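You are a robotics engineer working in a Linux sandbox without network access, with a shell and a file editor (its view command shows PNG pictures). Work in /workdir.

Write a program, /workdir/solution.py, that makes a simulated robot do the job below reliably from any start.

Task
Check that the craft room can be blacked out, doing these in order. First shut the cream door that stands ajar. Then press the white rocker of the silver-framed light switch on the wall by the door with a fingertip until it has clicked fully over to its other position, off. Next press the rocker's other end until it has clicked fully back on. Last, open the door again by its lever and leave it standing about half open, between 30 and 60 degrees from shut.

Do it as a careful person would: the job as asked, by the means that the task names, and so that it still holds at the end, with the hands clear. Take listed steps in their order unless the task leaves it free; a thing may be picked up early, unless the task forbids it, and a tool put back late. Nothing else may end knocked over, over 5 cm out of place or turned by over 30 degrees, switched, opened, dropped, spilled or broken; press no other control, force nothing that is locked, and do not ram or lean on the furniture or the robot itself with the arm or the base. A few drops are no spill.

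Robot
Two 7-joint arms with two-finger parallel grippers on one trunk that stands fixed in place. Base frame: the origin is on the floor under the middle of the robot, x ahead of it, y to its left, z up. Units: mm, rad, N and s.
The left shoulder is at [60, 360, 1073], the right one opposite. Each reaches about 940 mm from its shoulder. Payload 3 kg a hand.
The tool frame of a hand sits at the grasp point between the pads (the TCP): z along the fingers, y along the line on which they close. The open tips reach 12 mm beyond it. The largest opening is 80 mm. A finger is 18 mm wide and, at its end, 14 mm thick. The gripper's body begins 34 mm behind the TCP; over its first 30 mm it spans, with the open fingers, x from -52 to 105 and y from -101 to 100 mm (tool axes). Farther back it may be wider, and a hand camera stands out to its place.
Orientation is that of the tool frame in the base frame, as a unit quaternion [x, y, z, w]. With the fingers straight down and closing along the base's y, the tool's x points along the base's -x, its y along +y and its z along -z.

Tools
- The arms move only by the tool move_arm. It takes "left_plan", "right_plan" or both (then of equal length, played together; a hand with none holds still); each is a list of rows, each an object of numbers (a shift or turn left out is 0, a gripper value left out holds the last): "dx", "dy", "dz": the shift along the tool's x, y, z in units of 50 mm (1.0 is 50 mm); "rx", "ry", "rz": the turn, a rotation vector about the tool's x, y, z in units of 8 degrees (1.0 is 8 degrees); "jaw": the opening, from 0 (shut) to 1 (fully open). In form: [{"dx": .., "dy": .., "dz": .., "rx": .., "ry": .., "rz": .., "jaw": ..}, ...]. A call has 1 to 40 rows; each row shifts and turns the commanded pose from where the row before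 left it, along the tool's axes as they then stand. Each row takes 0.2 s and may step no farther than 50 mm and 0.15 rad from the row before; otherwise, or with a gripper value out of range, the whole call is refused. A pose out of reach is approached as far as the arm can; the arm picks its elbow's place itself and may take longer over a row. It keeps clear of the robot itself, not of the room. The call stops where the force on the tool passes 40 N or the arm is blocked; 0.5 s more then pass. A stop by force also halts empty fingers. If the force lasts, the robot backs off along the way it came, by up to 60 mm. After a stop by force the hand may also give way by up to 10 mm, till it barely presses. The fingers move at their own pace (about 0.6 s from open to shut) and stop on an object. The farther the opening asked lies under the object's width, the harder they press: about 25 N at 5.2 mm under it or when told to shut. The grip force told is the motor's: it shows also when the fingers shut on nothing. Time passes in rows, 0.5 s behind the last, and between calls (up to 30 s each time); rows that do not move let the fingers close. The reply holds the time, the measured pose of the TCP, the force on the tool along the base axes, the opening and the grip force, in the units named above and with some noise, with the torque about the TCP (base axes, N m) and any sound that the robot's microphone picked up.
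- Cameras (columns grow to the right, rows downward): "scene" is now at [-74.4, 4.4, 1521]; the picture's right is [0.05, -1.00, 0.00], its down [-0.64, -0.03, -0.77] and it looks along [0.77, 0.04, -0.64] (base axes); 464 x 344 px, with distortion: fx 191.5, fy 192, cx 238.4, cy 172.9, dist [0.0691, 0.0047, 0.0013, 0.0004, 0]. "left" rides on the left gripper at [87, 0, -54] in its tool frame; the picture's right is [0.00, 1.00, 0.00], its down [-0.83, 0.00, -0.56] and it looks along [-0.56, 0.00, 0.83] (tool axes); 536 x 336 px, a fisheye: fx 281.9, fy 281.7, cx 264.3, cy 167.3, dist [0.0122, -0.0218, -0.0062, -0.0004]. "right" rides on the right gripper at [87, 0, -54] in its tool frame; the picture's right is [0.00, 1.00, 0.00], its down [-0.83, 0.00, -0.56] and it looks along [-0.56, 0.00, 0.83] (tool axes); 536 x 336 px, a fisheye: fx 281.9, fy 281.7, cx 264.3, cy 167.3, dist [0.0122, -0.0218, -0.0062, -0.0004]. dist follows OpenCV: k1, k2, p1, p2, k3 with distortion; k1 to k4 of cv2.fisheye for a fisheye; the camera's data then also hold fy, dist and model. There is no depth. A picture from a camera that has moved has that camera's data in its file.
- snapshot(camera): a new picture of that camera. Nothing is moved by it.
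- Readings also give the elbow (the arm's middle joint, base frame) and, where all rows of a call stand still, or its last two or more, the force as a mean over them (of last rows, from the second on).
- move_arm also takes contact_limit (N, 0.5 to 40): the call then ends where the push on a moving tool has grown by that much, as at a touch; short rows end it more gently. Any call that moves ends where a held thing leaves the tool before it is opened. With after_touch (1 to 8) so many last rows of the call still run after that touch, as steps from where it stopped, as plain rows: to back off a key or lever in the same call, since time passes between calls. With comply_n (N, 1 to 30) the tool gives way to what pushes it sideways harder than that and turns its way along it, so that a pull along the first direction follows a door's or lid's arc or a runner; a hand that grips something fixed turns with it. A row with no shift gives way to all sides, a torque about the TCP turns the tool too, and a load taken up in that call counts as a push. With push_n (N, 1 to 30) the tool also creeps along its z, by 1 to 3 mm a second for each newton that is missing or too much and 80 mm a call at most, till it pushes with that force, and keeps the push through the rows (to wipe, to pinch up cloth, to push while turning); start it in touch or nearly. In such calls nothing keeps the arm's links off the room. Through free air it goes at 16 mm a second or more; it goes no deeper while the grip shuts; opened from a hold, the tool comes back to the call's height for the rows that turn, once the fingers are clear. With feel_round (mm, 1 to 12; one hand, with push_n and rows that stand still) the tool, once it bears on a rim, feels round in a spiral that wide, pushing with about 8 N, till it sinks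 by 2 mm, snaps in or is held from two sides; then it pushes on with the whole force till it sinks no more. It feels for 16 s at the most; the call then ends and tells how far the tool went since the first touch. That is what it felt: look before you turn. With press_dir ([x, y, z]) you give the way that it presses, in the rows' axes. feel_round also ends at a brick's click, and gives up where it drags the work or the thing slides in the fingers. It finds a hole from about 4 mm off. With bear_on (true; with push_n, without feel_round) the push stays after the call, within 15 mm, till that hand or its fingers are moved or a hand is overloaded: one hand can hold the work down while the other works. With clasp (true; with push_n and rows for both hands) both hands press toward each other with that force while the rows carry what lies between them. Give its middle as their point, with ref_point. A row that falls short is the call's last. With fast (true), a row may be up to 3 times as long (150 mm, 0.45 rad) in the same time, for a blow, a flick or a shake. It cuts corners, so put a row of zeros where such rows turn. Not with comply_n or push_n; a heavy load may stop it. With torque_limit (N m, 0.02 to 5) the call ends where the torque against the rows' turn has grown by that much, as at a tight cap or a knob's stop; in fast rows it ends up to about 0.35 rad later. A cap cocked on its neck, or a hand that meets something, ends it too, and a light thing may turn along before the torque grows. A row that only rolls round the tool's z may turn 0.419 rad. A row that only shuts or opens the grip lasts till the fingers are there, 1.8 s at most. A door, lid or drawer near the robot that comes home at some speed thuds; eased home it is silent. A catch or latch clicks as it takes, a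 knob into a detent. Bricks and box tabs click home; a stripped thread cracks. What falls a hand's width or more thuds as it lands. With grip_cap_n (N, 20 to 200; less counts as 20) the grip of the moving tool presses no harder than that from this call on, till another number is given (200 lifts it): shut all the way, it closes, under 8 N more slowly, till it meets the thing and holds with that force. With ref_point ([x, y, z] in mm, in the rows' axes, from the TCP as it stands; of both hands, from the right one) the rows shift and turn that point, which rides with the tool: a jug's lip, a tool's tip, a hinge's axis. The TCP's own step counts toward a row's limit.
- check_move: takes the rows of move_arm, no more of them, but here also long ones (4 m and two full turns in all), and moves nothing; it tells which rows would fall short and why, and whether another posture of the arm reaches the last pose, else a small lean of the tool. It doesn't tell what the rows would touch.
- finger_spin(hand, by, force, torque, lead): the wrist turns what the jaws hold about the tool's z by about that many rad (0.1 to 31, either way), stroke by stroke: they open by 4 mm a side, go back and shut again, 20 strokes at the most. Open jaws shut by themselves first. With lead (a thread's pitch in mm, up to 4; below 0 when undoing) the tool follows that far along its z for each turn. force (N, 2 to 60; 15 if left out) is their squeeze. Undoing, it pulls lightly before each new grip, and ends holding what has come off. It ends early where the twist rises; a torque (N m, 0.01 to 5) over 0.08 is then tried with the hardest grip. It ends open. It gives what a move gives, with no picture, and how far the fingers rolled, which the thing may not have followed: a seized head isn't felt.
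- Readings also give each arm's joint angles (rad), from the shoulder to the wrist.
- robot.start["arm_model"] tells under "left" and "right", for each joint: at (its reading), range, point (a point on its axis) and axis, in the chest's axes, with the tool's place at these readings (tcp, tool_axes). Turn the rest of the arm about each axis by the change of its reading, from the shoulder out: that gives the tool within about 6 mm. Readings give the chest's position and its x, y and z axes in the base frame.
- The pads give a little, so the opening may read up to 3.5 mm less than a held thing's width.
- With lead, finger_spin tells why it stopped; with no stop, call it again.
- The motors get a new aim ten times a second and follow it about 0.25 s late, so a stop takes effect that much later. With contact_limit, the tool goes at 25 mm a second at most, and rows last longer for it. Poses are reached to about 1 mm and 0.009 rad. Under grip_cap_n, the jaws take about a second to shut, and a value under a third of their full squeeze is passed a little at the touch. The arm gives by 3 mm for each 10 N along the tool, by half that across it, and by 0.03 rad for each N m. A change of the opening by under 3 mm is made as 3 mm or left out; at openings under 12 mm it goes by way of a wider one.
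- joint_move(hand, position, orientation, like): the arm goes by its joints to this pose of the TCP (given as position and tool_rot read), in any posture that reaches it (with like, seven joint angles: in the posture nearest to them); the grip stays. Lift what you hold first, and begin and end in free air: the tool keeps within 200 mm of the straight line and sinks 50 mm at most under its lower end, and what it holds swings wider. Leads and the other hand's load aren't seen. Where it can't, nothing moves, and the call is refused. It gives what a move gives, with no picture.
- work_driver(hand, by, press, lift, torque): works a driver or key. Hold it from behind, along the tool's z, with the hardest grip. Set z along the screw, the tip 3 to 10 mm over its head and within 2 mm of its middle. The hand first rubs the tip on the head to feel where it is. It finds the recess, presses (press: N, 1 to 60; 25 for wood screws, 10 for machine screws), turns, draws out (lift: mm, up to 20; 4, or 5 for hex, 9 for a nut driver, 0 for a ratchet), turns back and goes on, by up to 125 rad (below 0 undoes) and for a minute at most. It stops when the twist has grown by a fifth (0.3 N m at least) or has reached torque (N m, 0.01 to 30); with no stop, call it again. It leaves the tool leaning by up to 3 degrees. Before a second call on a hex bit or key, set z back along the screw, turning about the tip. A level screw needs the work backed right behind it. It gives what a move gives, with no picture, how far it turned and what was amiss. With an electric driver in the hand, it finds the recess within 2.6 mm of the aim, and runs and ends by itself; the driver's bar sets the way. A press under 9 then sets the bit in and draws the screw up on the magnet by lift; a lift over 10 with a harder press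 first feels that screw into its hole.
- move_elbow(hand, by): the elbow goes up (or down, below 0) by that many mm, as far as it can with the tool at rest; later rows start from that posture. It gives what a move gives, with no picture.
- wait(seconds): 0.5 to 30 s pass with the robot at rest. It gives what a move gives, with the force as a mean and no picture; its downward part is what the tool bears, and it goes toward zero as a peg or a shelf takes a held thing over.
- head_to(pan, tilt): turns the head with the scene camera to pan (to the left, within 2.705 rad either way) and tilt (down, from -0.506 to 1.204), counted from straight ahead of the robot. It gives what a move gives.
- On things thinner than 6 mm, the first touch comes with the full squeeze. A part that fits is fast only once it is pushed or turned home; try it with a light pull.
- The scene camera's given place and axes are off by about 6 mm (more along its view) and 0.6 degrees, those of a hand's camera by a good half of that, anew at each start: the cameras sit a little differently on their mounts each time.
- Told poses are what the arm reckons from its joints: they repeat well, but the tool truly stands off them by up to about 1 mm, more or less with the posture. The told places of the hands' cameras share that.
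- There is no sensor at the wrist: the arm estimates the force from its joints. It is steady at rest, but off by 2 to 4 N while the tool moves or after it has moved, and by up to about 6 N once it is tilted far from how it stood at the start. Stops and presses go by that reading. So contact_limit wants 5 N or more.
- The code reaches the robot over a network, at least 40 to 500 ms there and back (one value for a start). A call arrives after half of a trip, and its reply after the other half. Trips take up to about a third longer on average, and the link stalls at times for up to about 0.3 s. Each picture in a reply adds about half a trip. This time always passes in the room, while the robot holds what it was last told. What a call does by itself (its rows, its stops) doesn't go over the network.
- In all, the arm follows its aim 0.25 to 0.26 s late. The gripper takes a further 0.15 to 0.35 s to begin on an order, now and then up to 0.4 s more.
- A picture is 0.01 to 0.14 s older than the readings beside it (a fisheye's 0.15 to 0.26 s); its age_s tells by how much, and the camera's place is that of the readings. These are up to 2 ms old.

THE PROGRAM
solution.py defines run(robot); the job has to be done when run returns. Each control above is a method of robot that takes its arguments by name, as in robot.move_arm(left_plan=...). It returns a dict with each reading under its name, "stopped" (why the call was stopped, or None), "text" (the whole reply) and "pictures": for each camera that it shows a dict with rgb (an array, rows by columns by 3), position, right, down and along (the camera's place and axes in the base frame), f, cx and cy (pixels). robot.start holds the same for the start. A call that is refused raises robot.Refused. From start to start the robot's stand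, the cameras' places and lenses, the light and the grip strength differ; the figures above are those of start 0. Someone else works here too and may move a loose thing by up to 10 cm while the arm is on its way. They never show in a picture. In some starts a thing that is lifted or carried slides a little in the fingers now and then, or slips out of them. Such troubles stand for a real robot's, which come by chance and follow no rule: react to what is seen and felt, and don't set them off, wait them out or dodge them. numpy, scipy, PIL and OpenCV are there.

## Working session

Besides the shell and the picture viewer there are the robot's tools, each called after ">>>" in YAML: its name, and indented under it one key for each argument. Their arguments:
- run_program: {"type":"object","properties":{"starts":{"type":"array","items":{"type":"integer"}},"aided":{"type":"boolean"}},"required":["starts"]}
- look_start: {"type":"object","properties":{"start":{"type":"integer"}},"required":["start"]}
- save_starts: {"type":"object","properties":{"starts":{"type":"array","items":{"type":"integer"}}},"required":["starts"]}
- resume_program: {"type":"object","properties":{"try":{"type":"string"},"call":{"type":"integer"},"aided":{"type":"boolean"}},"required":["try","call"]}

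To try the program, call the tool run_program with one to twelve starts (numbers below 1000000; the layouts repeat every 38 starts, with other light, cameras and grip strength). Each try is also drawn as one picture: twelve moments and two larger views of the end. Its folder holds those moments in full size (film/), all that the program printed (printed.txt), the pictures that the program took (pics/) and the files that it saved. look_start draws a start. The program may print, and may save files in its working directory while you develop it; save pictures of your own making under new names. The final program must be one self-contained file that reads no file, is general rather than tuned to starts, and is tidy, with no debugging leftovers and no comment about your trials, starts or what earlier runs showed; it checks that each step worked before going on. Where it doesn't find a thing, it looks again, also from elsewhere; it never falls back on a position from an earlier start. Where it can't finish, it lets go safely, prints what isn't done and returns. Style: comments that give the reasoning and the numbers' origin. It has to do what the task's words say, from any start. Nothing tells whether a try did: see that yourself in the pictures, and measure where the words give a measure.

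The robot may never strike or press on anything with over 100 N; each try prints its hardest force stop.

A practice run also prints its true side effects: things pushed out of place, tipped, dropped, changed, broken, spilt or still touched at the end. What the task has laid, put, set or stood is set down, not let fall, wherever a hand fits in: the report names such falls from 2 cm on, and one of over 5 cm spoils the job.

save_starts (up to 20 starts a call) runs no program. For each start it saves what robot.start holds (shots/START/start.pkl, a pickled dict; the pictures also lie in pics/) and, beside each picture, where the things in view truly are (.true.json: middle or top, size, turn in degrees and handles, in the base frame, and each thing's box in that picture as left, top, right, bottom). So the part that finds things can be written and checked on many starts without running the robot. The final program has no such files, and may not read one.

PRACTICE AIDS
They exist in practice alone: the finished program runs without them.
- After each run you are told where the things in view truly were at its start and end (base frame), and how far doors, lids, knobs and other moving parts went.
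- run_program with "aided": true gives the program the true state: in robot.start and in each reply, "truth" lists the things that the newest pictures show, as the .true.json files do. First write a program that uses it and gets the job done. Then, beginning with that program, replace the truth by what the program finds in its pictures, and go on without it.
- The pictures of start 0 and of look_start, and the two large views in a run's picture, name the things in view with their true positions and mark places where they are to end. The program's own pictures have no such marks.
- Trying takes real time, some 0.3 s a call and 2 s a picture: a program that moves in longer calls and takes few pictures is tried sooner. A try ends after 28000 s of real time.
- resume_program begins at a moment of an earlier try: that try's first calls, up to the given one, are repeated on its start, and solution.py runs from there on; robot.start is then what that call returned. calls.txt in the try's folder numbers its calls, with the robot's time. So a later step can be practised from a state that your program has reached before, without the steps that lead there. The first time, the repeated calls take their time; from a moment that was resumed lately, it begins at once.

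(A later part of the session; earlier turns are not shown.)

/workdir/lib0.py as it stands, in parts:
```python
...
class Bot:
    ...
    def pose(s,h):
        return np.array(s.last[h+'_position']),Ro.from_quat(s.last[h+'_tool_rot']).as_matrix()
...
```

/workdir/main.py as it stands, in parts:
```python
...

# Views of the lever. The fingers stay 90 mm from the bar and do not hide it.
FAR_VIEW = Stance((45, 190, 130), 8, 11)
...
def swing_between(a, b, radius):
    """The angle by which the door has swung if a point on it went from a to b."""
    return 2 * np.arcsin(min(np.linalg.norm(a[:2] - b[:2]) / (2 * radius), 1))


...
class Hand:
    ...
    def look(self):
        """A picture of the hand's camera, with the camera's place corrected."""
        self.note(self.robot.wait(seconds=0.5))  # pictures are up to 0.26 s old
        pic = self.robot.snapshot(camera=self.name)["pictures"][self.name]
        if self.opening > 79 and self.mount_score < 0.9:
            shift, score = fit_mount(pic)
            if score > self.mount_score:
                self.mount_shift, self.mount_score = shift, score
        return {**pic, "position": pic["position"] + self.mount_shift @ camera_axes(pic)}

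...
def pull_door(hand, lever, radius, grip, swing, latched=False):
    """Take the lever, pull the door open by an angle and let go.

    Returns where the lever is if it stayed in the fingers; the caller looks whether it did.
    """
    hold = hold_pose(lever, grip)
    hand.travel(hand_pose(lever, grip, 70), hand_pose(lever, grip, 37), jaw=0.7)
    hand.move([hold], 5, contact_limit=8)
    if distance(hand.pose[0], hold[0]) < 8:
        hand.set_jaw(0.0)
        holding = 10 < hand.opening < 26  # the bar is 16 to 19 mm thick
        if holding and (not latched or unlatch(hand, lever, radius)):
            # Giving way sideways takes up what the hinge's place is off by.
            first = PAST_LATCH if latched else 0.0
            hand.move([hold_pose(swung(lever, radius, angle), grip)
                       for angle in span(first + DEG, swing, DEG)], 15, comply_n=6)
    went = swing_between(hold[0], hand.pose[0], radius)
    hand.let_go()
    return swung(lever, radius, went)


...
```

>>> run_program:
  starts: [1,5]

```text
start 1: the program ran to its end; ended at 148 s after 85 calls; force stops 0; side effects: none; picture: runs/010_start1/film.png
truly, at the start (base frame, mm): door middle [720.0, 307.0, 999.0], turned to 15.0 degrees (shut 0.0, open 100.0); light switch rocker middle [786.0, -350.0, 1143.0], turned to 7.0 degrees (shut -7.0, open 7.0); door lever middle [645.0, 29.0, 1021.0], turned to -0.0 degrees (shut 0.0, open 40.0)
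truly, at the end (base frame, mm): door middle [559.0, 381.0, 999.0], turned to 41.0 degrees (shut 0.0, open 100.0); light switch rocker middle [786.0, -350.0, 1143.0], turned to 7.0 degrees (shut -7.0, open 7.0); door lever middle [369.0, 163.0, 1021.0], turned to -0.0 degrees (shut 0.0, open 40.0)
truly, parts that move: door turns from 0 (shut) to 100 (open) degrees: 15 at the start, -0 to 41 on the way, 41 at the end; light switch rocker turns from -7 (shut) to 7 (open) degrees: 7 at the start, -7 to 7 on the way, 7 at the end; door lever turns from 0 (shut) to 40 (open) degrees: -0 at the start, -0 to 37.8 on the way, -0 at the end
, 1030.4] F [-3.4, -1.8, -9.4] 56.2 [0.48, 0.5, 0.07, 1.68, -2.58, 0.43, 1.15] 
61 m 100.1 8 {'contact_limit': 8} [754.3, 51.0, 1021.2] F [-2.9, -0.4, -8.8] 56.2 [0.47, 0.62, 0.07, 1.52, -2.55, 0.38, 1.1] 
62 m 101.7 2  [753.6, 50.9, 1018.9] F [-5.7, -3.2, -9.6] 16.2 [0.47, 0.62, 0.07, 1.52, -2.56, 0.38, 1.11] 
63 m 104.9 13  [753.5, 40.3, 981.7] F [-2.2, 8.6, -0.3] 15.9 [0.68, 0.67, -0.2, 1.53, -2.02, 0.37, 0.19] 
64 m 106.2 3  [753.1, 34.2, 972.4] F [-3.9, 12.7, -1.0] 15.9 [0.71, 0.68, -0.22, 1.55, -1.92, 0.41, -0.01] 
65 m 108.4 8 {'contact_limit': 25} [717.3, 36.8, 971.6] F [-2.0, 8.5, -3.1] 15.9 [0.77, 0.6, -0.22, 1.68, -1.89, 0.51, 0.0] 
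66 m 116.2 36  [718.7, 54.2, 1018.8] F [-4.8, -2.1, -10.6] 16.2 [0.6, 0.54, -0.03, 1.67, -2.45, 0.47, 1.1] ['heard: thud']
   == unlatch True 0.0s
67 m 120.9 20 {'comply_n': 6} [499.6, 122.6, 1018.6] F [-6.1, 1.3, -10.3] 15.9 [0.92, 0.31, 0.14, 2.06, -1.75, 1.12, 0.86] 
68 m 122.5 2  [501.1, 121.6, 1019.4] F [-4.4, -2.5, -9.6] 55.9 [0.92, 0.31, 0.14, 2.06, -1.74, 1.12, 0.86] 
69 m 123.9 4  [447.5, 125.9, 1032.8] F [-5.0, -0.5, -10.0] 55.9 [0.97, 0.24, 0.19, 2.14, -1.67, 1.19, 0.85] 
   == pull_door [ 541.9   19.2 1020.6   20.9] 0.0s
70 m 125.5 5  [378.1, 47.4, 1139.5] F [-3.7, -0.6, -10.8] 79.9 [0.98, -0.22, 0.23, 2.42, -1.48, 1.18, 0.66] 
72 snap right light 4.91
73 m 128.3 4  [382.6, 9.6, 1026.6] F [-6.2, -0.1, -8.5] 79.9 [0.92, -0.12, 0.23, 2.64, -1.88, 1.14, 1.07] 
75 snap right light 4.97
   == fit_lever [ 512.5   29.4 1020.6   23.8] 0.67 0.1s
76 m 131.2 4  [440.6, 40.5, 1026.7] F [-4.2, -1.6, -8.4] 55.9 [0.83, -0.04, 0.12, 2.54, -2.37, 0.9, 1.29] 
77 m 133.4 8 {'contact_limit': 8} [475.2, 53.7, 1020.8] F [-4.6, -0.5, -9.6] 55.9 [0.8, 0.05, 0.1, 2.44, -2.42, 0.88, 1.3] 
78 m 135.3 2  [475.1, 53.7, 1020.3] F [-4.5, -0.7, -10.4] 19.4 [0.8, 0.05, 0.1, 2.44, -2.43, 0.89, 1.29] 
79 m 139.3 17 {'comply_n': 6} [299.1, 179.8, 1020.3] F [-5.5, -2.2, -9.9] 19.2 [1.1, 0.28, 0.39, 2.18, -1.67, 1.44, 0.99] 
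80 m 140.7 2  [300.4, 180.0, 1021.6] F [-5.2, -1.5, -10.6] 56.4 [1.1, 0.28, 0.39, 2.18, -1.66, 1.43, 1.0] 
81 m 142.2 4  [246.2, 176.8, 1029.7] F [-4.9, -1.7, -11.5] 56.4 [1.16, 0.25, 0.45, 2.2, -1.58, 1.51, 1.0] 
   == pull_door [ 329.4  145.1 1020.6   40.7] 0.0s
82 m 145.1 11  [299.4, -129.8, 1150.0] F [-2.2, -0.8, -4.4] 56.4 [1.23, -0.96, -0.22, 2.72, -0.63, 1.19, -0.3] 
85 snap scene light 4.99
   == spot_lever [ 315.   141.1 1020.6   41.7] 0.62 0.0s
Done: door shut, light off and on again, door left 41 degrees open.

start 5: the program ran to its end; ended at 151 s after 85 calls; force stops 0; side effects: none; picture: runs/010_start5/film.png
truly, at the start (base frame, mm): door middle [720.0, 357.0, 999.0], turned to 15.0 degrees (shut 0.0, open 100.0); light switch rocker middle [786.0, -300.0, 1143.0], turned to 7.0 degrees (shut -7.0, open 7.0); door lever middle [645.0, 78.0, 1021.0], turned to -0.0 degrees (shut 0.0, open 40.0)
truly, at the end (base frame, mm): door middle [561.0, 429.0, 999.0], turned to 40.5 degrees (shut 0.0, open 100.0); light switch rocker middle [786.0, -300.0, 1143.0], turned to 7.0 degrees (shut -7.0, open 7.0); door lever middle [374.0, 209.0, 1021.0], turned to -0.0 degrees (shut 0.0, open 40.0)
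truly, parts that move: door turns from 0 (shut) to 100 (open) degrees: 15 at the start, -0 to 40.6 on the way, 40.5 at the end; light switch rocker turns from -7 (shut) to 7 (open) degrees: 7 at the start, -7 to 7 on the way, 7 at the end; door lever turns from 0 (shut) to 40 (open) degrees: -0 at the start, -0 to 37.1 on the way, -0 at the end
03, 0.26, 2.26, -2.36, 0.59, 1.07] 
60 m 97.4 6  [720.9, 90.5, 1028.6] F [2.2, 1.1, 0.7] 55.6 [0.49, 0.59, 0.13, 1.58, -2.4, 0.46, 0.96] 
61 m 99.7 8 {'contact_limit': 8} [755.1, 101.6, 1019.1] F [1.0, 0.6, 0.7] 55.6 [0.48, 0.71, 0.13, 1.4, -2.37, 0.41, 0.9] 
62 m 102.1 2  [754.7, 101.7, 1018.2] F [-2.9, 0.2, 0.5] 15.9 [0.48, 0.71, 0.13, 1.4, -2.37, 0.41, 0.9] 
63 m 105.5 13  [753.9, 89.7, 979.3] F [3.0, 6.9, 7.3] 15.4 [0.6, 0.74, -0.0, 1.43, -1.89, 0.48, -0.0] 
64 m 106.8 3  [752.9, 84.6, 971.7] F [1.1, 9.3, 7.3] 15.4 [0.61, 0.75, -0.01, 1.44, -1.84, 0.52, -0.15] 
65 m 109.1 8 {'contact_limit': 25} [719.1, 87.6, 971.1] F [3.4, 7.5, 4.3] 15.4 [0.66, 0.67, -0.01, 1.56, -1.82, 0.61, -0.1] 
66 m 117.0 36  [720.7, 104.8, 1018.4] F [2.0, -2.5, 0.4] 15.6 [0.59, 0.62, 0.05, 1.55, -2.28, 0.5, 0.91] 
   == unlatch True 0.0s
67 m 121.7 20 {'comply_n': 6} [503.5, 171.7, 1018.1] F [0.2, 0.1, -2.1] 15.6 [0.9, 0.43, 0.21, 1.91, -1.73, 1.16, 0.8] 
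68 m 123.9 2  [504.9, 170.8, 1018.9] F [1.2, 1.0, -1.2] 55.6 [0.9, 0.43, 0.21, 1.9, -1.73, 1.16, 0.79] 
69 m 125.4 4  [451.2, 175.0, 1032.9] F [1.4, 0.2, -0.7] 55.6 [0.95, 0.36, 0.25, 1.98, -1.66, 1.24, 0.79] 
   == pull_door [ 545.9   71.4 1019.5   21.4] 0.0s
70 m 127.1 5  [382.6, 100.1, 1139.0] F [2.7, -0.4, 0.4] 79.6 [0.95, -0.06, 0.3, 2.25, -1.47, 1.23, 0.65] 
72 snap right light 4.81
73 m 130.0 4  [388.0, 63.4, 1023.7] F [1.5, 0.8, -0.5] 79.6 [0.91, 0.03, 0.29, 2.48, -1.84, 1.2, 1.02] 
75 snap right light 4.72
   == fit_lever [ 514.7   78.5 1019.8   24. ] 0.66 0.1s
76 m 133.1 4  [442.7, 89.3, 1025.6] F [1.5, 0.5, 1.4] 55.6 [0.81, 0.07, 0.2, 2.41, -2.29, 0.93, 1.23] 
77 m 135.3 8 {'contact_limit': 8} [476.6, 102.3, 1019.8] F [0.6, -1.6, 0.0] 55.6 [0.78, 0.15, 0.18, 2.31, -2.34, 0.91, 1.23] 
78 m 136.8 2  [476.7, 102.2, 1020.3] F [1.1, -0.1, 2.0] 19.3 [0.78, 0.15, 0.18, 2.31, -2.34, 0.92, 1.22] 
79 m 140.9 17 {'comply_n': 6} [301.5, 226.7, 1020.4] F [-2.0, -3.0, 2.2] 18.8 [1.1, 0.41, 0.41, 2.02, -1.71, 1.5, 0.93] 
80 m 143.0 2  [301.9, 226.4, 1020.4] F [0.9, 1.3, 0.9] 56.4 [1.1, 0.41, 0.41, 2.02, -1.71, 1.5, 0.94] 
81 m 144.5 4  [249.4, 223.6, 1028.2] F [1.8, -1.7, 0.3] 56.4 [1.16, 0.38, 0.46, 2.04, -1.63, 1.56, 0.95] 
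   == pull_door [ 333.4  194.2 1019.8   41. ] 0.0s
82 m 147.6 12  [298.8, -130.2, 1148.8] F [1.2, 0.2, 1.1] 56.4 [1.17, -0.95, -0.18, 2.73, -0.59, 1.16, -0.34] 
85 snap scene light 5.01
   == spot_lever [ 327.   189.7 1019.5   41.7] 0.44 0.0s
Done: door shut, light off and on again, door left 41 degrees open.
```

```bash
cd /workdir && cut -c1-200 runs/010_start1/printed.txt | head -75; echo; grep -v '^[0-9]* m' runs/010_start5/printed.txt | cut -c1-200
```

```text
1 m 2.5 6  [381.4, 256.2, 1308.8] F [-1.3, -2.2, -0.5] 79.9 [0.18, -0.63, 0.08, 2.05, 0.05, 1.72, 0.25] 
2 j 6.2 0  [60.3, 839.7, 1299.6] F [0.2, -1.7, -0.7] 79.9 [-1.5, -0.22, -0.06, 1.72, -0.01, 1.63, 0.02] 
3 m 8.2 7  [400.2, -360.3, 1279.8] F [-2.4, 0.1, -0.3] 79.9 [0.06, -0.65, -0.04, 2.14, -0.02, 1.65, 0.03] 
6 snap scene light 5.09
   == spot_lever [ 622.  -10. 1000.   20.] 0.49 0.2s
7 j 14.1 0  [427.8, 13.2, 1129.6] F [-4.9, -2.2, -11.5] 79.9 [0.67, -0.18, 0.44, 2.41, -1.53, 1.2, 0.68] 
8 m 15.0 1  [427.9, 12.1, 1130.5] F [-4.1, -2.7, -11.4] 79.9 [0.67, -0.18, 0.43, 2.41, -1.53, 1.19, 0.68] 
10 snap right light 5.00
   == fit_mount [ 4.8  0.4 -3. ] 0.94 0.0s
   == fit_lever [ 621.7   -4.5 1020.4   10. ] 0.6 0.1s
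11 m 17.9 3  [477.3, 61.3, 1155.1] F [-4.5, -1.7, -10.4] 79.9 [0.64, -0.01, 0.41, 2.12, -1.38, 1.19, 0.43] 
13 snap right light 4.94
14 m 20.8 4  [447.1, -6.5, 1050.4] F [-3.4, -0.4, -9.5] 79.9 [0.58, -0.15, 0.37, 2.58, -2.04, 0.96, 1.02] 
16 snap right light 4.93
   == fit_lever [ 615.2   -5.8 1020.6   15. ] 0.76 0.2s
19 snap scene light 4.95
   == find_radius 736.0 0.0s
20 m 26.8 5  [506.0, 22.9, 1185.5] F [-6.0, -2.7, -10.4] 0.0 [0.58, -0.07, 0.4, 2.19, -1.6, 1.21, 0.55] 
21 m 28.1 3  [577.9, 4.3, 1173.8] F [-6.1, -1.1, -9.3] 0.0 [0.51, 0.04, 0.33, 2.1, -1.71, 1.11, 0.56] 
22 m 36.9 26 {'contact_limit': 7} [770.2, -28.7, 1169.7] F [-7.1, 0.0, -10.2] 0.0 [0.32, 0.38, 0.19, 1.64, -2.07, 0.62, 0.58] ['stopped in row 16 (right hand): the force on the tool changed by as much
23 m 43.1 36 {'contact_limit': 28} [787.8, -29.0, 1168.6] F [-11.4, -4.4, -9.8] 0.0 [0.31, 0.43, 0.18, 1.57, -2.08, 0.59, 0.58] ['heard: click, thud', 'stopped in row 28 (right hand): the force on the
24 m 44.5 4  [680.2, -29.9, 1187.1] F [-3.3, -1.1, -11.9] 0.0 [0.35, 0.12, 0.22, 1.94, -2.04, 0.65, 0.62] 
25 m 46.2 2  [646.6, 10.1, 1155.4] F [-4.6, -2.0, -10.4] 79.9 [0.41, 0.15, 0.27, 1.94, -1.66, 0.74, 0.36] 
27 snap right light 5.05
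28 m 49.2 4  [629.5, -62.0, 1050.1] F [-4.4, -0.5, -10.5] 79.9 [0.3, 0.12, 0.22, 2.23, -2.71, 0.66, 1.28] 
30 snap right light 5.08
   == fit_lever [ 802.1  -29.3 1020.6    0.2] 0.78 0.1s
31 m 52.8 7  [471.5, -49.5, 1200.4] F [-3.8, -0.8, -8.6] 79.9 [0.43, -0.44, 0.34, 2.46, -1.4, 0.7, 0.27] 
32 j 55.5 0  [520.7, -328.8, 1250.3] F [-5.5, -1.4, -9.7] 79.9 [-0.04, -0.71, 0.11, 2.73, 0.01, 0.06, 0.08] 
33 m 56.4 1  [522.0, -328.2, 1251.1] F [-4.7, -1.2, -8.2] 79.9 [-0.06, -0.71, 0.13, 2.73, 0.01, 0.06, 0.09] 
35 snap right light 5.32
   == fit_switch [ 776.  -351.2 1142.6    0.2] 1.0 0.2s
36 m 59.4 4  [636.2, -320.7, 1212.7] F [-4.3, -3.8, -7.8] 79.9 [-0.3, -0.28, 0.35, 2.48, -0.04, -0.13, 0.14] 
38 snap right light 5.33
39 m 62.0 2  [666.7, -380.8, 1192.2] F [-5.1, 1.7, -9.6] 79.9 [0.2, -0.15, -0.25, 2.41, -0.11, -0.18, 0.05] 
41 snap right light 5.25
   == fit_switch [ 786.  -351.5 1141.1    0.2] 1.0 0.1s
42 m 64.9 2  [695.6, -351.1, 1161.8] F [-2.9, -1.5, -8.0] 0.0 [0.0, -0.02, 0.04, 2.34, 0.16, -0.25, -0.13] 
44 snap right light 5.33
45 m 67.3 2  [749.6, -351.0, 1157.4] F [-4.9, -2.4, -8.1] 0.0 [0.09, 0.14, -0.03, 2.15, 0.24, -0.23, -0.21] 
46 m 73.5 33 {'contact_limit': 14} [770.4, -351.3, 1158.8] F [-5.9, -1.9, -8.8] 0.0 [0.1, 0.19, -0.04, 2.08, 0.25, -0.2, -0.21] ['heard: click', 'stopped in row 28 (right hand): the force on the tool 
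47 m 74.7 3  [697.0, -351.6, 1159.6] F [-2.6, -1.2, -7.7] 0.0 [0.05, -0.01, 0.01, 2.34, 0.22, -0.26, -0.18] 
49 snap right light 4.96
   == flip_rocker 1 0.1s
50 m 76.9 1  [696.1, -351.5, 1160.7] F [-3.3, -3.3, -8.5] 0.0 [0.05, -0.01, 0.02, 2.34, 0.26, -0.26, -0.22] 
52 snap right light 4.95
53 m 79.2 2  [749.7, -351.0, 1122.4] F [-5.7, -2.0, -6.0] 0.0 [0.02, 0.2, 0.03, 2.18, 0.18, -0.31, -0.15] 
54 m 85.4 33 {'contact_limit': 14} [770.8, -351.1, 1121.9] F [-4.1, -2.9, -9.4] 0.0 [0.03, 0.25, 0.02, 2.1, 0.18, -0.28, -0.16] ['heard: click', 'stopped in row 28 (right hand): the force on the tool 
55 m 86.7 3  [696.4, -351.8, 1160.6] F [-2.6, -1.3, -8.9] 0.0 [0.03, -0.01, 0.03, 2.34, 0.21, -0.26, -0.17] 
57 snap right light 5.25
   == flip_rocker -1 0.1s
58 m 90.6 6  [521.3, -328.1, 1250.5] F [-3.9, -1.1, -6.4] 0.0 [-0.14, -0.72, 0.26, 2.72, 0.37, 0.06, -0.19] 
59 j 96.0 0  [542.8, -19.3, 1077.3] F [-2.7, -1.9, -7.8] 0.0 [0.49, -0.07, 0.15, 2.35, -2.5, 0.54, 1.18] 
60 m 97.8 6  [720.8, 39.3, 1030.4] F [-3.4, -1.8, -9.4] 56.2 [0.48, 0.5, 0.07, 1.68, -2.58, 0.43, 1.15] 
61 m 100.1 8 {'contact_limit': 8} [754.3, 51.0, 1021.2] F [-2.9, -0.4, -8.8] 56.2 [0.47, 0.62, 0.07, 1.52, -2.55, 0.38, 1.1] 
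62 m 101.7 2  [753.6, 50.9, 1018.9] F [-5.7, -3.2, -9.6] 16.2 [0.47, 0.62, 0.07, 1.52, -2.56, 0.38, 1.11] 
63 m 104.9 13  [753.5, 40.3, 981.7] F [-2.2, 8.6, -0.3] 15.9 [0.68, 0.67, -0.2, 1.53, -2.02, 0.37, 0.19] 
64 m 106.2 3  [753.1, 34.2, 972.4] F [-3.9, 12.7, -1.0] 15.9 [0.71, 0.68, -0.22, 1.55, -1.92, 0.41, -0.01] 
65 m 108.4 8 {'contact_limit': 25} [717.3, 36.8, 971.6] F [-2.0, 8.5, -3.1] 15.9 [0.77, 0.6, -0.22, 1.68, -1.89, 0.51, 0.0] 
66 m 116.2 36  [718.7, 54.2, 1018.8] F [-4.8, -2.1, -10.6] 16.2 [0.6, 0.54, -0.03, 1.67, -2.45, 0.47, 1.1] ['heard: thud']
   == unlatch True 0.0s
67 m 120.9 20 {'comply_n': 6} [499.6, 122.6, 1018.6] F [-6.1, 1.3, -10.3] 15.9 [0.92, 0.31, 0.14, 2.06, -1.75, 1.12, 0.86] 
68 m 122.5 2  [501.1, 121.6, 1019.4] F [-4.4, -2.5, -9.6] 55.9 [0.92, 0.31, 0.14, 2.06, -1.74, 1.12, 0.86] 
69 m 123.9 4  [447.5, 125.9, 1032.8] F [-5.0, -0.5, -10.0] 55.9 [0.97, 0.24, 0.19, 2.14, -1.67, 1.19, 0.85] 
   == pull_door [ 541.9   19.2 1020.6   20.9] 0.0s
70 m 125.5 5  [378.1, 47.4, 1139.5] F [-3.7, -0.6, -10.8] 79.9 [0.98, -0.22, 0.23, 2.42, -1.48, 1.18, 0.66] 
72 snap right light 4.91
73 m 128.3 4  [382.6, 9.6, 1026.6] F [-6.2, -0.1, -8.5] 79.9 [0.92, -0.12, 0.23, 2.64, -1.88, 1.14, 1.07] 
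75 snap right light 4.97
   == fit_lever [ 512.5   29.4 1020.6   23.8] 0.67 0.1s
76 m 131.2 4  [440.6, 40.5, 1026.7] F [-4.2, -1.6, -8.4] 55.9 [0.83, -0.04, 0.12, 2.54, -2.37, 0.9, 1.29] 
77 m 133.4 8 {'contact_limit': 8} [475.2, 53.7, 1020.8] F [-4.6, -0.5, -9.6] 55.9 [0.8, 0.05, 0.1, 2.44, -2.42, 0.88, 1.3] 
78 m 135.3 2  [475.1, 53.7, 1020.3] F [-4.5, -0.7, -10.4] 19.4 [0.8, 0.05, 0.1, 2.44, -2.43, 0.89, 1.29] 
79 m 139.3 17 {'comply_n': 6} [299.1, 179.8, 1020.3] F [-5.5, -2.2, -9.9] 19.2 [1.1, 0.28, 0.39, 2.18, -1.67, 1.44, 0.99] 
80 m 140.7 2  [300.4, 180.0, 1021.6] F [-5.2, -1.5, -10.6] 56.4 [1.1, 0.28, 0.39, 2.18, -1.66, 1.43, 1.0] 

2 j 5.1 0  [59.3, 840.0, 1300.1] F [0.2, 0.9, 1.4] 80.0 [-1.51, -0.22, -0.05, 1.72, -0.01, 1.63, 0.01] 
6 snap scene light 5.14
   == spot_lever [ 622.   40. 1000.   20.] 0.47 0.2s
7 j 13.5 0  [427.7, 62.9, 1129.5] F [1.1, -0.4, 0.5] 80.0 [0.75, -0.03, 0.42, 2.26, -1.52, 1.3, 0.67] 
10 snap right light 4.95
   == fit_mount [ 4.1 -1.9 -4.8] 0.93 0.0s
   == fit_lever [ 605.    41.3 1021.5   20. ] 0.53 0.1s
13 snap right light 4.87
16 snap right light 4.84
   == fit_lever [ 615.5   44.6 1019.3   15.6] 0.77 0.2s
19 snap scene light 5.08
   == find_radius 728.0 0.0s
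27 snap right light 4.99
30 snap right light 4.95
   == fit_lever [ 802.5   21.5 1019.5    0.7] 0.75 0.2s
32 j 55.3 0  [518.7, -275.5, 1249.3] F [0.9, 1.0, -0.5] 80.0 [-0.13, -0.73, 0.31, 2.71, 0.0, 0.08, 0.23] 
35 snap right light 5.21
   == fit_switch [ 793.7 -301.  1141.5    0.7] 1.0 0.2s
38 snap right light 5.14
41 snap right light 5.14
   == fit_switch [ 786.7 -300.7 1142.5    0.7] 1.0 0.1s
44 snap right light 5.15
49 snap right light 4.88
   == flip_rocker 1 0.1s
52 snap right light 4.89
57 snap right light 5.08
   == flip_rocker -1 0.1s
59 j 95.5 0  [543.4, 33.5, 1075.9] F [2.0, -0.1, -0.4] 0.0 [0.47, 0.03, 0.26, 2.26, -2.36, 0.59, 1.07] 
   == unlatch True 0.0s
   == pull_door [ 545.9   71.4 1019.5   21.4] 0.0s
72 snap right light 4.81
75 snap right light 4.72
   == fit_lever [ 514.7   78.5 1019.8   24. ] 0.66 0.1s
   == pull_door [ 333.4  194.2 1019.8   41. ] 0.0s
85 snap scene light 5.01
   == spot_lever [ 327.   189.7 1019.5   41.7] 0.44 0.0s
Done: door shut, light off and on again, door left 41 degrees open.
```

View /workdir/runs/010_start1/film.png

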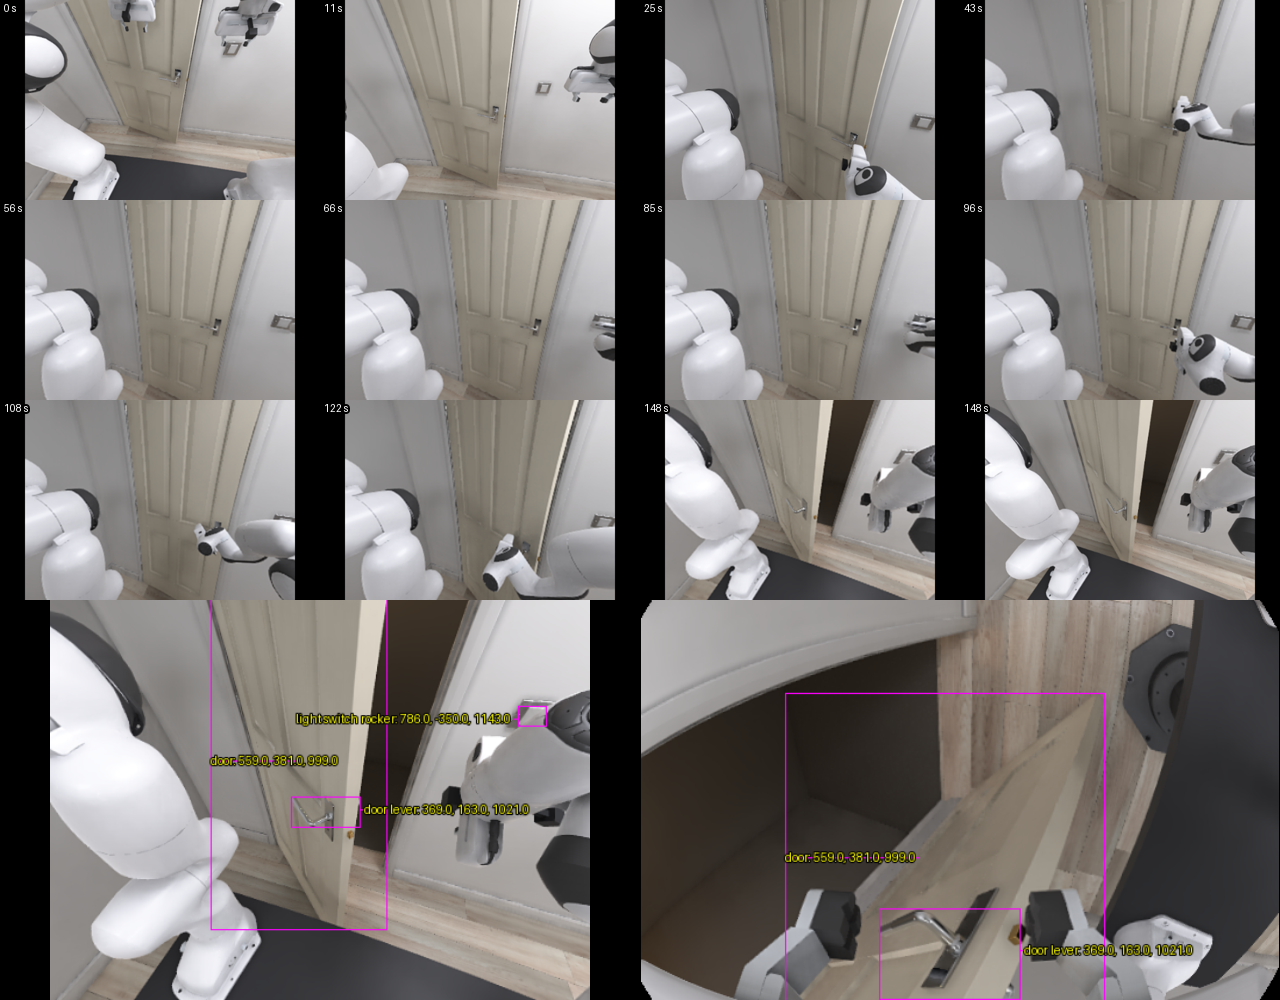

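```bash
cd /workdir && python3 - <<'E'
s=open('main.py').read()
s=s.replace("went = swing_between(hold[0], hand.pose[0], radius)","went = swing_between(hold[0], hand.pose[0], radius + grip.point[0])")
s=s.replace("self.opening > 79","self.opening > 78")
s=s.replace("The fingers stay 90 mm from the bar and do not hide it.","The fingers stay at least 70 mm from the bar and do not hide it.")
open('main.py','w').write(s)
E
cat main.py dev.py > solution.py
cat > summ.sh <<'E'
#!/bin/bash
for d in "$@"; do echo "## $d"; awk '/==/{sub(/ +== /,""); sub(/ [0-9.]+s$/,""); printf "%s; ", $0; next} /snap/{printf "L%s ", $5; next} /heard|reach|stopped/{ if (match($0,/heard: [a-z, ]*/)) printf "<%s> ", substr($0,RSTART+7,RLENGTH-7); if ($0 ~ /reach/) printf "<OOR %s> ", $1; next} /one:/{print}' $d/printed.txt | sed 's/  */ /g'; done
E
chmod +x summ.sh
```

```text
(no output)
```

>>> run_program:
  starts: [9,38,41,44,12,54,28,45,10,2,8,13]

```text
start 9: the program ran to its end; ended at 142 s after 85 calls; force stops 0; side effects: none; picture: runs/011_start9/film.png
truly, at the start (base frame, mm): door middle [670.0, 307.0, 999.0], turned to 15.0 degrees (shut 0.0, open 100.0); light switch rocker middle [736.0, -350.0, 1143.0], turned to 7.0 degrees (shut -7.0, open 7.0); door lever middle [595.0, 28.0, 1021.0], turned to -0.0 degrees (shut 0.0, open 40.0)
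truly, at the end (base frame, mm): door middle [501.0, 386.0, 999.0], turned to 42.4 degrees (shut 0.0, open 100.0); door lever middle [307.0, 173.0, 1021.0], turned to -0.0 degrees (shut 0.0, open 40.0)
truly, parts that move: door turns from 0 (shut) to 100 (open) degrees: 15 at the start, -0 to 42.5 on the way, 42.4 at the end; light switch rocker turns from -7 (shut) to 7 (open) degrees: 7 at the start, -7 to 7 on the way, 7 at the end; door lever turns from 0 (shut) to 40 (open) degrees: -0 at the start, -0 to 36.6 on the way, -0 at the end
0.61, 1.1] 
60 m 90.2 6  [669.1, 41.3, 1029.2] F [-2.2, 2.1, 0.0] 56.2 [0.52, 0.38, 0.09, 1.88, -2.5, 0.53, 1.12] 
61 m 92.4 8 {'contact_limit': 8} [703.8, 52.4, 1020.2] F [-3.0, 2.1, -0.7] 56.2 [0.51, 0.49, 0.09, 1.73, -2.49, 0.49, 1.09] 
62 m 94.3 2  [703.4, 52.5, 1018.8] F [-3.7, 2.1, -1.9] 16.3 [0.51, 0.49, 0.09, 1.74, -2.5, 0.5, 1.1] 
63 m 97.5 13  [702.2, 41.7, 980.9] F [-2.7, 10.6, 9.1] 16.0 [0.64, 0.54, -0.06, 1.74, -2.06, 0.51, 0.22] 
64 m 98.7 3  [701.7, 35.8, 971.9] F [-1.4, 13.7, 7.4] 16.0 [0.67, 0.55, -0.08, 1.75, -1.99, 0.55, 0.05] 
65 m 100.9 8 {'contact_limit': 25} [665.0, 39.4, 971.6] F [-1.3, 11.9, 8.3] 16.0 [0.72, 0.48, -0.06, 1.86, -1.92, 0.65, 0.05] 
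66 m 108.7 36  [666.8, 56.0, 1018.8] F [-1.4, 0.2, -0.9] 16.0 [0.59, 0.42, 0.05, 1.86, -2.4, 0.58, 1.06] 
   == unlatch True 0.0s
67 m 113.3 20 {'comply_n': 6} [440.8, 129.6, 1018.8] F [-1.8, 4.9, -0.5] 16.0 [0.91, 0.28, 0.28, 2.13, -1.66, 1.24, 0.84] 
68 m 114.7 2  [441.7, 128.7, 1018.9] F [-2.9, 2.5, -0.7] 55.9 [0.91, 0.27, 0.27, 2.13, -1.67, 1.23, 0.85] 
69 m 116.0 4  [389.3, 133.5, 1032.6] F [-1.7, 2.6, -1.3] 55.9 [0.96, 0.22, 0.33, 2.18, -1.58, 1.3, 0.84] 
   == pull_door [ 451.1   41.1 1020.    25. ] 0.0s
70 m 117.6 5  [289.0, 81.2, 1139.9] F [-0.6, 2.7, -1.0] 79.8 [1.04, -0.14, 0.44, 2.32, -1.28, 1.44, 0.67] 
72 snap right light 4.91
73 m 120.2 4  [291.4, 43.7, 1024.4] F [-3.1, 3.6, -1.6] 79.8 [1.01, -0.06, 0.45, 2.58, -1.56, 1.35, 1.03] 
75 snap right light 4.82
   == fit_lever [ 451.    35.2 1019.8   24.6] 0.7 0.1s
76 m 123.8 5  [378.3, 48.0, 1025.7] F [-3.6, 2.0, -0.4] 55.9 [0.84, -0.12, 0.26, 2.63, -2.2, 0.98, 1.23] 
77 m 126.2 8 {'contact_limit': 8} [413.1, 60.1, 1020.2] F [-3.2, 1.3, -1.0] 55.9 [0.8, -0.03, 0.24, 2.54, -2.27, 0.96, 1.25] 
78 m 127.8 2  [413.2, 60.2, 1020.5] F [-2.9, 2.3, 0.3] 19.0 [0.81, -0.02, 0.24, 2.54, -2.27, 0.97, 1.23] 
79 m 131.7 17 {'comply_n': 6} [235.6, 193.0, 1020.5] F [1.6, 5.8, 4.4] 18.6 [1.14, 0.35, 0.51, 2.12, -1.59, 1.61, 0.98] 
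80 m 134.0 2  [235.8, 192.9, 1020.5] F [-2.2, 2.7, -0.3] 56.2 [1.14, 0.35, 0.51, 2.12, -1.6, 1.62, 0.97] 
81 m 136.1 4  [180.7, 190.4, 1027.8] F [-1.5, 2.7, -0.5] 56.2 [1.2, 0.34, 0.56, 2.12, -1.51, 1.67, 0.99] 
   == pull_door [ 262.8  157.7 1019.8   41.6] 0.0s
82 m 139.1 12  [300.4, -130.8, 1148.2] F [-0.2, 2.1, -1.3] 56.2 [1.21, -0.96, -0.21, 2.73, -0.63, 1.18, -0.31] 
85 snap scene light 4.99
   == spot_lever [ 256.9  155.3 1020.    42.7] 0.47 0.0s
Done: door shut, light off and on again, door left 41 degrees open.

start 38: the program ran to its end; ended at 151 s after 87 calls; force stops 0; side effects: none; picture: runs/011_start38/film.png
truly, at the start (base frame, mm): door middle [670.0, 307.0, 999.0], turned to 15.0 degrees (shut 0.0, open 100.0); light switch rocker middle [736.0, -350.0, 1143.0], turned to 7.0 degrees (shut -7.0, open 7.0); door lever middle [595.0, 28.0, 1021.0], turned to -0.0 degrees (shut 0.0, open 40.0)
truly, at the end (base frame, mm): door middle [509.0, 380.0, 999.0], turned to 41.0 degrees (shut 0.0, open 100.0); light switch rocker middle [736.0, -350.0, 1143.0], turned to 7.0 degrees (shut -7.0, open 7.0); door lever middle [320.0, 162.0, 1021.0], turned to -0.0 degrees (shut 0.0, open 40.0)
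truly, parts that move: door turns from 0 (shut) to 100 (open) degrees: 15 at the start, -0 to 41 on the way, 41 at the end; light switch rocker turns from -7 (shut) to 7 (open) degrees: 7 at the start, -7 to 7 on the way, 7 at the end; door lever turns from 0 (shut) to 40 (open) degrees: -0 at the start, -0 to 36.9 on the way, -0 at the end
.13] 
62 m 101.9 6  [670.2, 41.0, 1029.5] F [-3.0, 2.1, -3.5] 56.1 [0.52, 0.38, 0.09, 1.88, -2.55, 0.52, 1.16] 
63 m 104.1 8 {'contact_limit': 8} [703.7, 52.1, 1020.7] F [-3.9, 2.6, -1.6] 56.1 [0.5, 0.49, 0.09, 1.73, -2.54, 0.48, 1.13] 
64 m 105.7 2  [703.0, 53.1, 1018.7] F [-6.3, 3.9, -6.5] 16.6 [0.5, 0.49, 0.09, 1.73, -2.54, 0.48, 1.13] 
65 m 108.8 13  [702.7, 42.7, 981.6] F [-1.0, 15.8, 4.1] 16.0 [0.65, 0.54, -0.08, 1.73, -2.09, 0.49, 0.24] 
66 m 110.0 3  [701.9, 36.4, 971.3] F [-0.7, 16.1, 3.2] 16.0 [0.68, 0.55, -0.1, 1.74, -2.0, 0.53, 0.04] 
67 m 112.2 8 {'contact_limit': 25} [667.1, 39.5, 971.2] F [2.0, 16.7, 1.0] 16.0 [0.73, 0.48, -0.08, 1.85, -1.94, 0.63, 0.05] 
68 m 120.0 36  [668.7, 56.2, 1018.7] F [-3.1, 0.6, -2.3] 16.4 [0.62, 0.42, 0.01, 1.85, -2.42, 0.55, 1.08] 
   == unlatch True 0.0s
69 m 124.6 20 {'comply_n': 6} [450.5, 124.5, 1018.7] F [-3.6, 0.6, -5.2] 16.4 [0.93, 0.27, 0.23, 2.14, -1.69, 1.2, 0.87] 
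70 m 126.3 2  [451.1, 124.2, 1019.9] F [-2.4, 2.2, -2.7] 56.3 [0.93, 0.26, 0.23, 2.13, -1.68, 1.2, 0.87] 
71 m 127.7 4  [397.5, 129.0, 1033.5] F [-1.0, 4.9, -2.2] 56.3 [0.98, 0.2, 0.28, 2.19, -1.6, 1.27, 0.86] 
   == pull_door [ 461.9   34.8 1019.6   24. ] 0.0s
72 m 129.2 5  [299.5, 71.6, 1139.9] F [0.7, 4.6, -3.3] 80.0 [1.05, -0.18, 0.38, 2.36, -1.31, 1.39, 0.67] 
74 snap right light 4.84
75 m 131.8 4  [303.3, 35.0, 1025.0] F [-4.0, 3.3, -1.2] 80.0 [1.02, -0.09, 0.4, 2.62, -1.61, 1.31, 1.04] 
77 snap right light 4.72
   == fit_lever [ 463.2   30.5 1019.3   23.5] 0.71 0.1s
78 m 134.6 5  [391.8, 41.3, 1024.8] F [-5.0, 3.7, -2.5] 56.1 [0.84, -0.11, 0.21, 2.62, -2.26, 0.94, 1.25] 
79 m 136.8 8 {'contact_limit': 8} [425.6, 54.2, 1018.8] F [-4.7, 3.5, -0.5] 56.1 [0.81, -0.02, 0.18, 2.53, -2.33, 0.93, 1.27] 
80 m 138.2 2  [426.1, 54.4, 1020.2] F [-3.1, 2.9, 2.9] 18.9 [0.81, -0.02, 0.19, 2.53, -2.33, 0.94, 1.25] 
81 m 142.2 17 {'comply_n': 6} [250.1, 180.0, 1020.1] F [-0.3, 2.9, -1.9] 17.4 [1.14, 0.32, 0.47, 2.18, -1.64, 1.61, 0.97] 
82 m 143.8 2  [250.6, 179.6, 1020.1] F [-1.1, 3.5, -2.2] 56.5 [1.14, 0.32, 0.48, 2.18, -1.64, 1.6, 0.98] 
83 m 145.9 4  [196.8, 176.0, 1023.9] F [-3.9, 5.7, -2.6] 56.5 [1.21, 0.32, 0.53, 2.18, -1.56, 1.68, 0.98] 
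   == pull_door [ 278.5  146.  1019.3   40.5] 0.0s
84 m 148.7 11  [301.1, -129.7, 1148.3] F [-1.1, 1.6, -1.8] 56.5 [1.24, -0.96, -0.23, 2.72, -0.64, 1.19, -0.3] 
87 snap scene light 5.13
   == spot_lever [ 261.9  142.6 1019.6   42.7] 0.46 0.0s
Done: door shut, light off and on again, door left 41 degrees open.

start 41: the program ran to its end; ended at 143 s after 85 calls; force stops 0; side effects: none; picture: runs/011_start41/film.png
truly, at the start (base frame, mm): door middle [670.0, 307.0, 999.0], turned to 15.0 degrees (shut 0.0, open 100.0); light switch rocker middle [736.0, -350.0, 1143.0], turned to 7.0 degrees (shut -7.0, open 7.0); door lever middle [595.0, 28.0, 1021.0], turned to -0.0 degrees (shut 0.0, open 40.0)
truly, at the end (base frame, mm): door middle [510.0, 380.0, 999.0], turned to 40.9 degrees (shut 0.0, open 100.0); light switch rocker middle [736.0, -350.0, 1143.0], turned to 7.0 degrees (shut -7.0, open 7.0); door lever middle [321.0, 162.0, 1021.0], turned to -0.0 degrees (shut 0.0, open 40.0)
truly, parts that move: door turns from 0 (shut) to 100 (open) degrees: 15 at the start, -0 to 40.9 on the way, 40.9 at the end; light switch rocker turns from -7 (shut) to 7 (open) degrees: 7 at the start, -7 to 7 on the way, 7 at the end; door lever turns from 0 (shut) to 40 (open) degrees: -0 at the start, -0 to 36.6 on the way, -0 at the end
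1.12] 
60 m 91.2 6  [671.1, 40.1, 1030.2] F [-0.5, 0.0, 1.3] 56.1 [0.52, 0.38, 0.09, 1.88, -2.52, 0.53, 1.14] 
61 m 93.5 8 {'contact_limit': 8} [704.9, 51.3, 1021.1] F [-1.7, -0.7, -0.7] 56.1 [0.5, 0.49, 0.09, 1.73, -2.52, 0.49, 1.12] 
62 m 94.9 2  [704.2, 51.2, 1018.2] F [-3.5, -0.6, -5.4] 16.2 [0.5, 0.5, 0.09, 1.74, -2.52, 0.49, 1.12] 
63 m 98.1 13  [704.4, 41.1, 982.0] F [0.0, 8.8, 5.9] 15.6 [0.65, 0.54, -0.07, 1.73, -2.07, 0.51, 0.23] 
64 m 99.6 4  [704.5, 34.7, 971.8] F [-0.9, 13.7, 5.7] 15.6 [0.67, 0.55, -0.09, 1.74, -1.99, 0.55, 0.03] 
65 m 101.8 8 {'contact_limit': 25} [668.9, 38.1, 971.8] F [2.1, 12.0, 5.8] 15.6 [0.72, 0.49, -0.08, 1.85, -1.92, 0.64, 0.04] 
66 m 109.6 36  [671.7, 54.6, 1018.1] F [-1.2, -2.9, -2.2] 15.9 [0.59, 0.42, 0.04, 1.85, -2.4, 0.56, 1.06] 
   == unlatch True 0.0s
67 m 114.3 20 {'comply_n': 6} [452.7, 122.4, 1018.3] F [-2.4, -1.1, -4.7] 15.9 [0.89, 0.27, 0.26, 2.14, -1.71, 1.21, 0.86] 
68 m 116.3 2  [453.6, 121.8, 1018.3] F [-2.0, -0.1, -0.4] 55.8 [0.89, 0.27, 0.26, 2.14, -1.71, 1.21, 0.86] 
69 m 117.7 4  [400.1, 126.4, 1032.6] F [-0.5, 0.9, 0.6] 55.8 [0.94, 0.2, 0.31, 2.2, -1.62, 1.27, 0.86] 
   == pull_door [ 464.4   35.8 1020.5   24.4] 0.0s
70 m 119.4 5  [302.2, 74.1, 1139.8] F [-2.4, -0.1, 0.7] 79.8 [1.02, -0.16, 0.41, 2.35, -1.31, 1.4, 0.67] 
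72 snap right light 4.90
73 m 122.1 4  [305.3, 37.0, 1025.6] F [-0.5, -0.2, 0.5] 79.8 [0.99, -0.09, 0.43, 2.61, -1.61, 1.31, 1.03] 
75 snap right light 4.81
   == fit_lever [ 464.5   29.6 1020.5   23.9] 0.73 0.1s
76 m 125.3 5  [394.1, 40.4, 1025.3] F [-1.9, 0.0, -0.9] 55.8 [0.82, -0.12, 0.24, 2.62, -2.26, 0.94, 1.26] 
77 m 127.5 8 {'contact_limit': 8} [427.6, 52.9, 1020.0] F [-0.9, -0.7, -0.9] 55.8 [0.78, -0.02, 0.21, 2.53, -2.32, 0.93, 1.27] 
78 m 129.5 2  [427.3, 53.3, 1020.2] F [-1.3, -0.6, 0.6] 18.9 [0.78, -0.02, 0.21, 2.53, -2.33, 0.94, 1.26] 
79 m 133.6 17 {'comply_n': 6} [251.4, 178.7, 1020.1] F [-3.9, -2.6, -3.7] 18.3 [1.11, 0.3, 0.5, 2.18, -1.6, 1.56, 0.98] 
80 m 135.4 2  [251.3, 178.8, 1020.3] F [-1.5, -0.1, -0.7] 56.1 [1.11, 0.3, 0.5, 2.18, -1.6, 1.56, 0.98] 
81 m 136.8 4  [198.8, 176.5, 1030.2] F [-0.6, -1.1, -0.6] 56.1 [1.16, 0.28, 0.56, 2.18, -1.52, 1.61, 0.99] 
   == pull_door [ 281.   146.6 1020.5   41. ] 0.0s
82 m 139.8 11  [298.6, -131.6, 1149.1] F [-0.2, -1.4, 0.5] 56.1 [1.22, -0.96, -0.21, 2.73, -0.63, 1.19, -0.3] 
85 snap scene light 4.96
   == spot_lever [ 265.8  144.8 1020.5   43.2] 0.44 0.0s
Done: door shut, light off and on again, door left 41 degrees open.

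start 44: the program ran to its end; ended at 162 s after 85 calls; force stops 0; side effects: none; picture: runs/011_start44/film.png
truly, at the start (base frame, mm): door middle [670.0, 307.0, 999.0], turned to 15.0 degrees (shut 0.0, open 100.0); light switch rocker middle [736.0, -350.0, 1143.0], turned to 7.0 degrees (shut -7.0, open 7.0); door lever middle [595.0, 28.0, 1021.0], turned to -0.0 degrees (shut 0.0, open 40.0)
truly, at the end (base frame, mm): door middle [513.0, 378.0, 999.0], turned to 40.3 degrees (shut 0.0, open 100.0); door lever middle [326.0, 157.0, 1021.0], turned to -0.0 degrees (shut 0.0, open 40.0)
truly, parts that move: door turns from 0 (shut) to 100 (open) degrees: 15 at the start, -0 to 40.4 on the way, 40.3 at the end; light switch rocker turns from -7 (shut) to 7 (open) degrees: 7 at the start, -7 to 7 on the way, 7 at the end; door lever turns from 0 (shut) to 40 (open) degrees: -0 at the start, -0 to 37.1 on the way, -0 at the end
-0.17, 0.19, 2.48, -2.36, 0.6, 1.11] 
60 m 107.2 6  [670.0, 40.0, 1028.9] F [2.2, 0.0, 2.5] 56.2 [0.52, 0.38, 0.09, 1.88, -2.5, 0.53, 1.13] 
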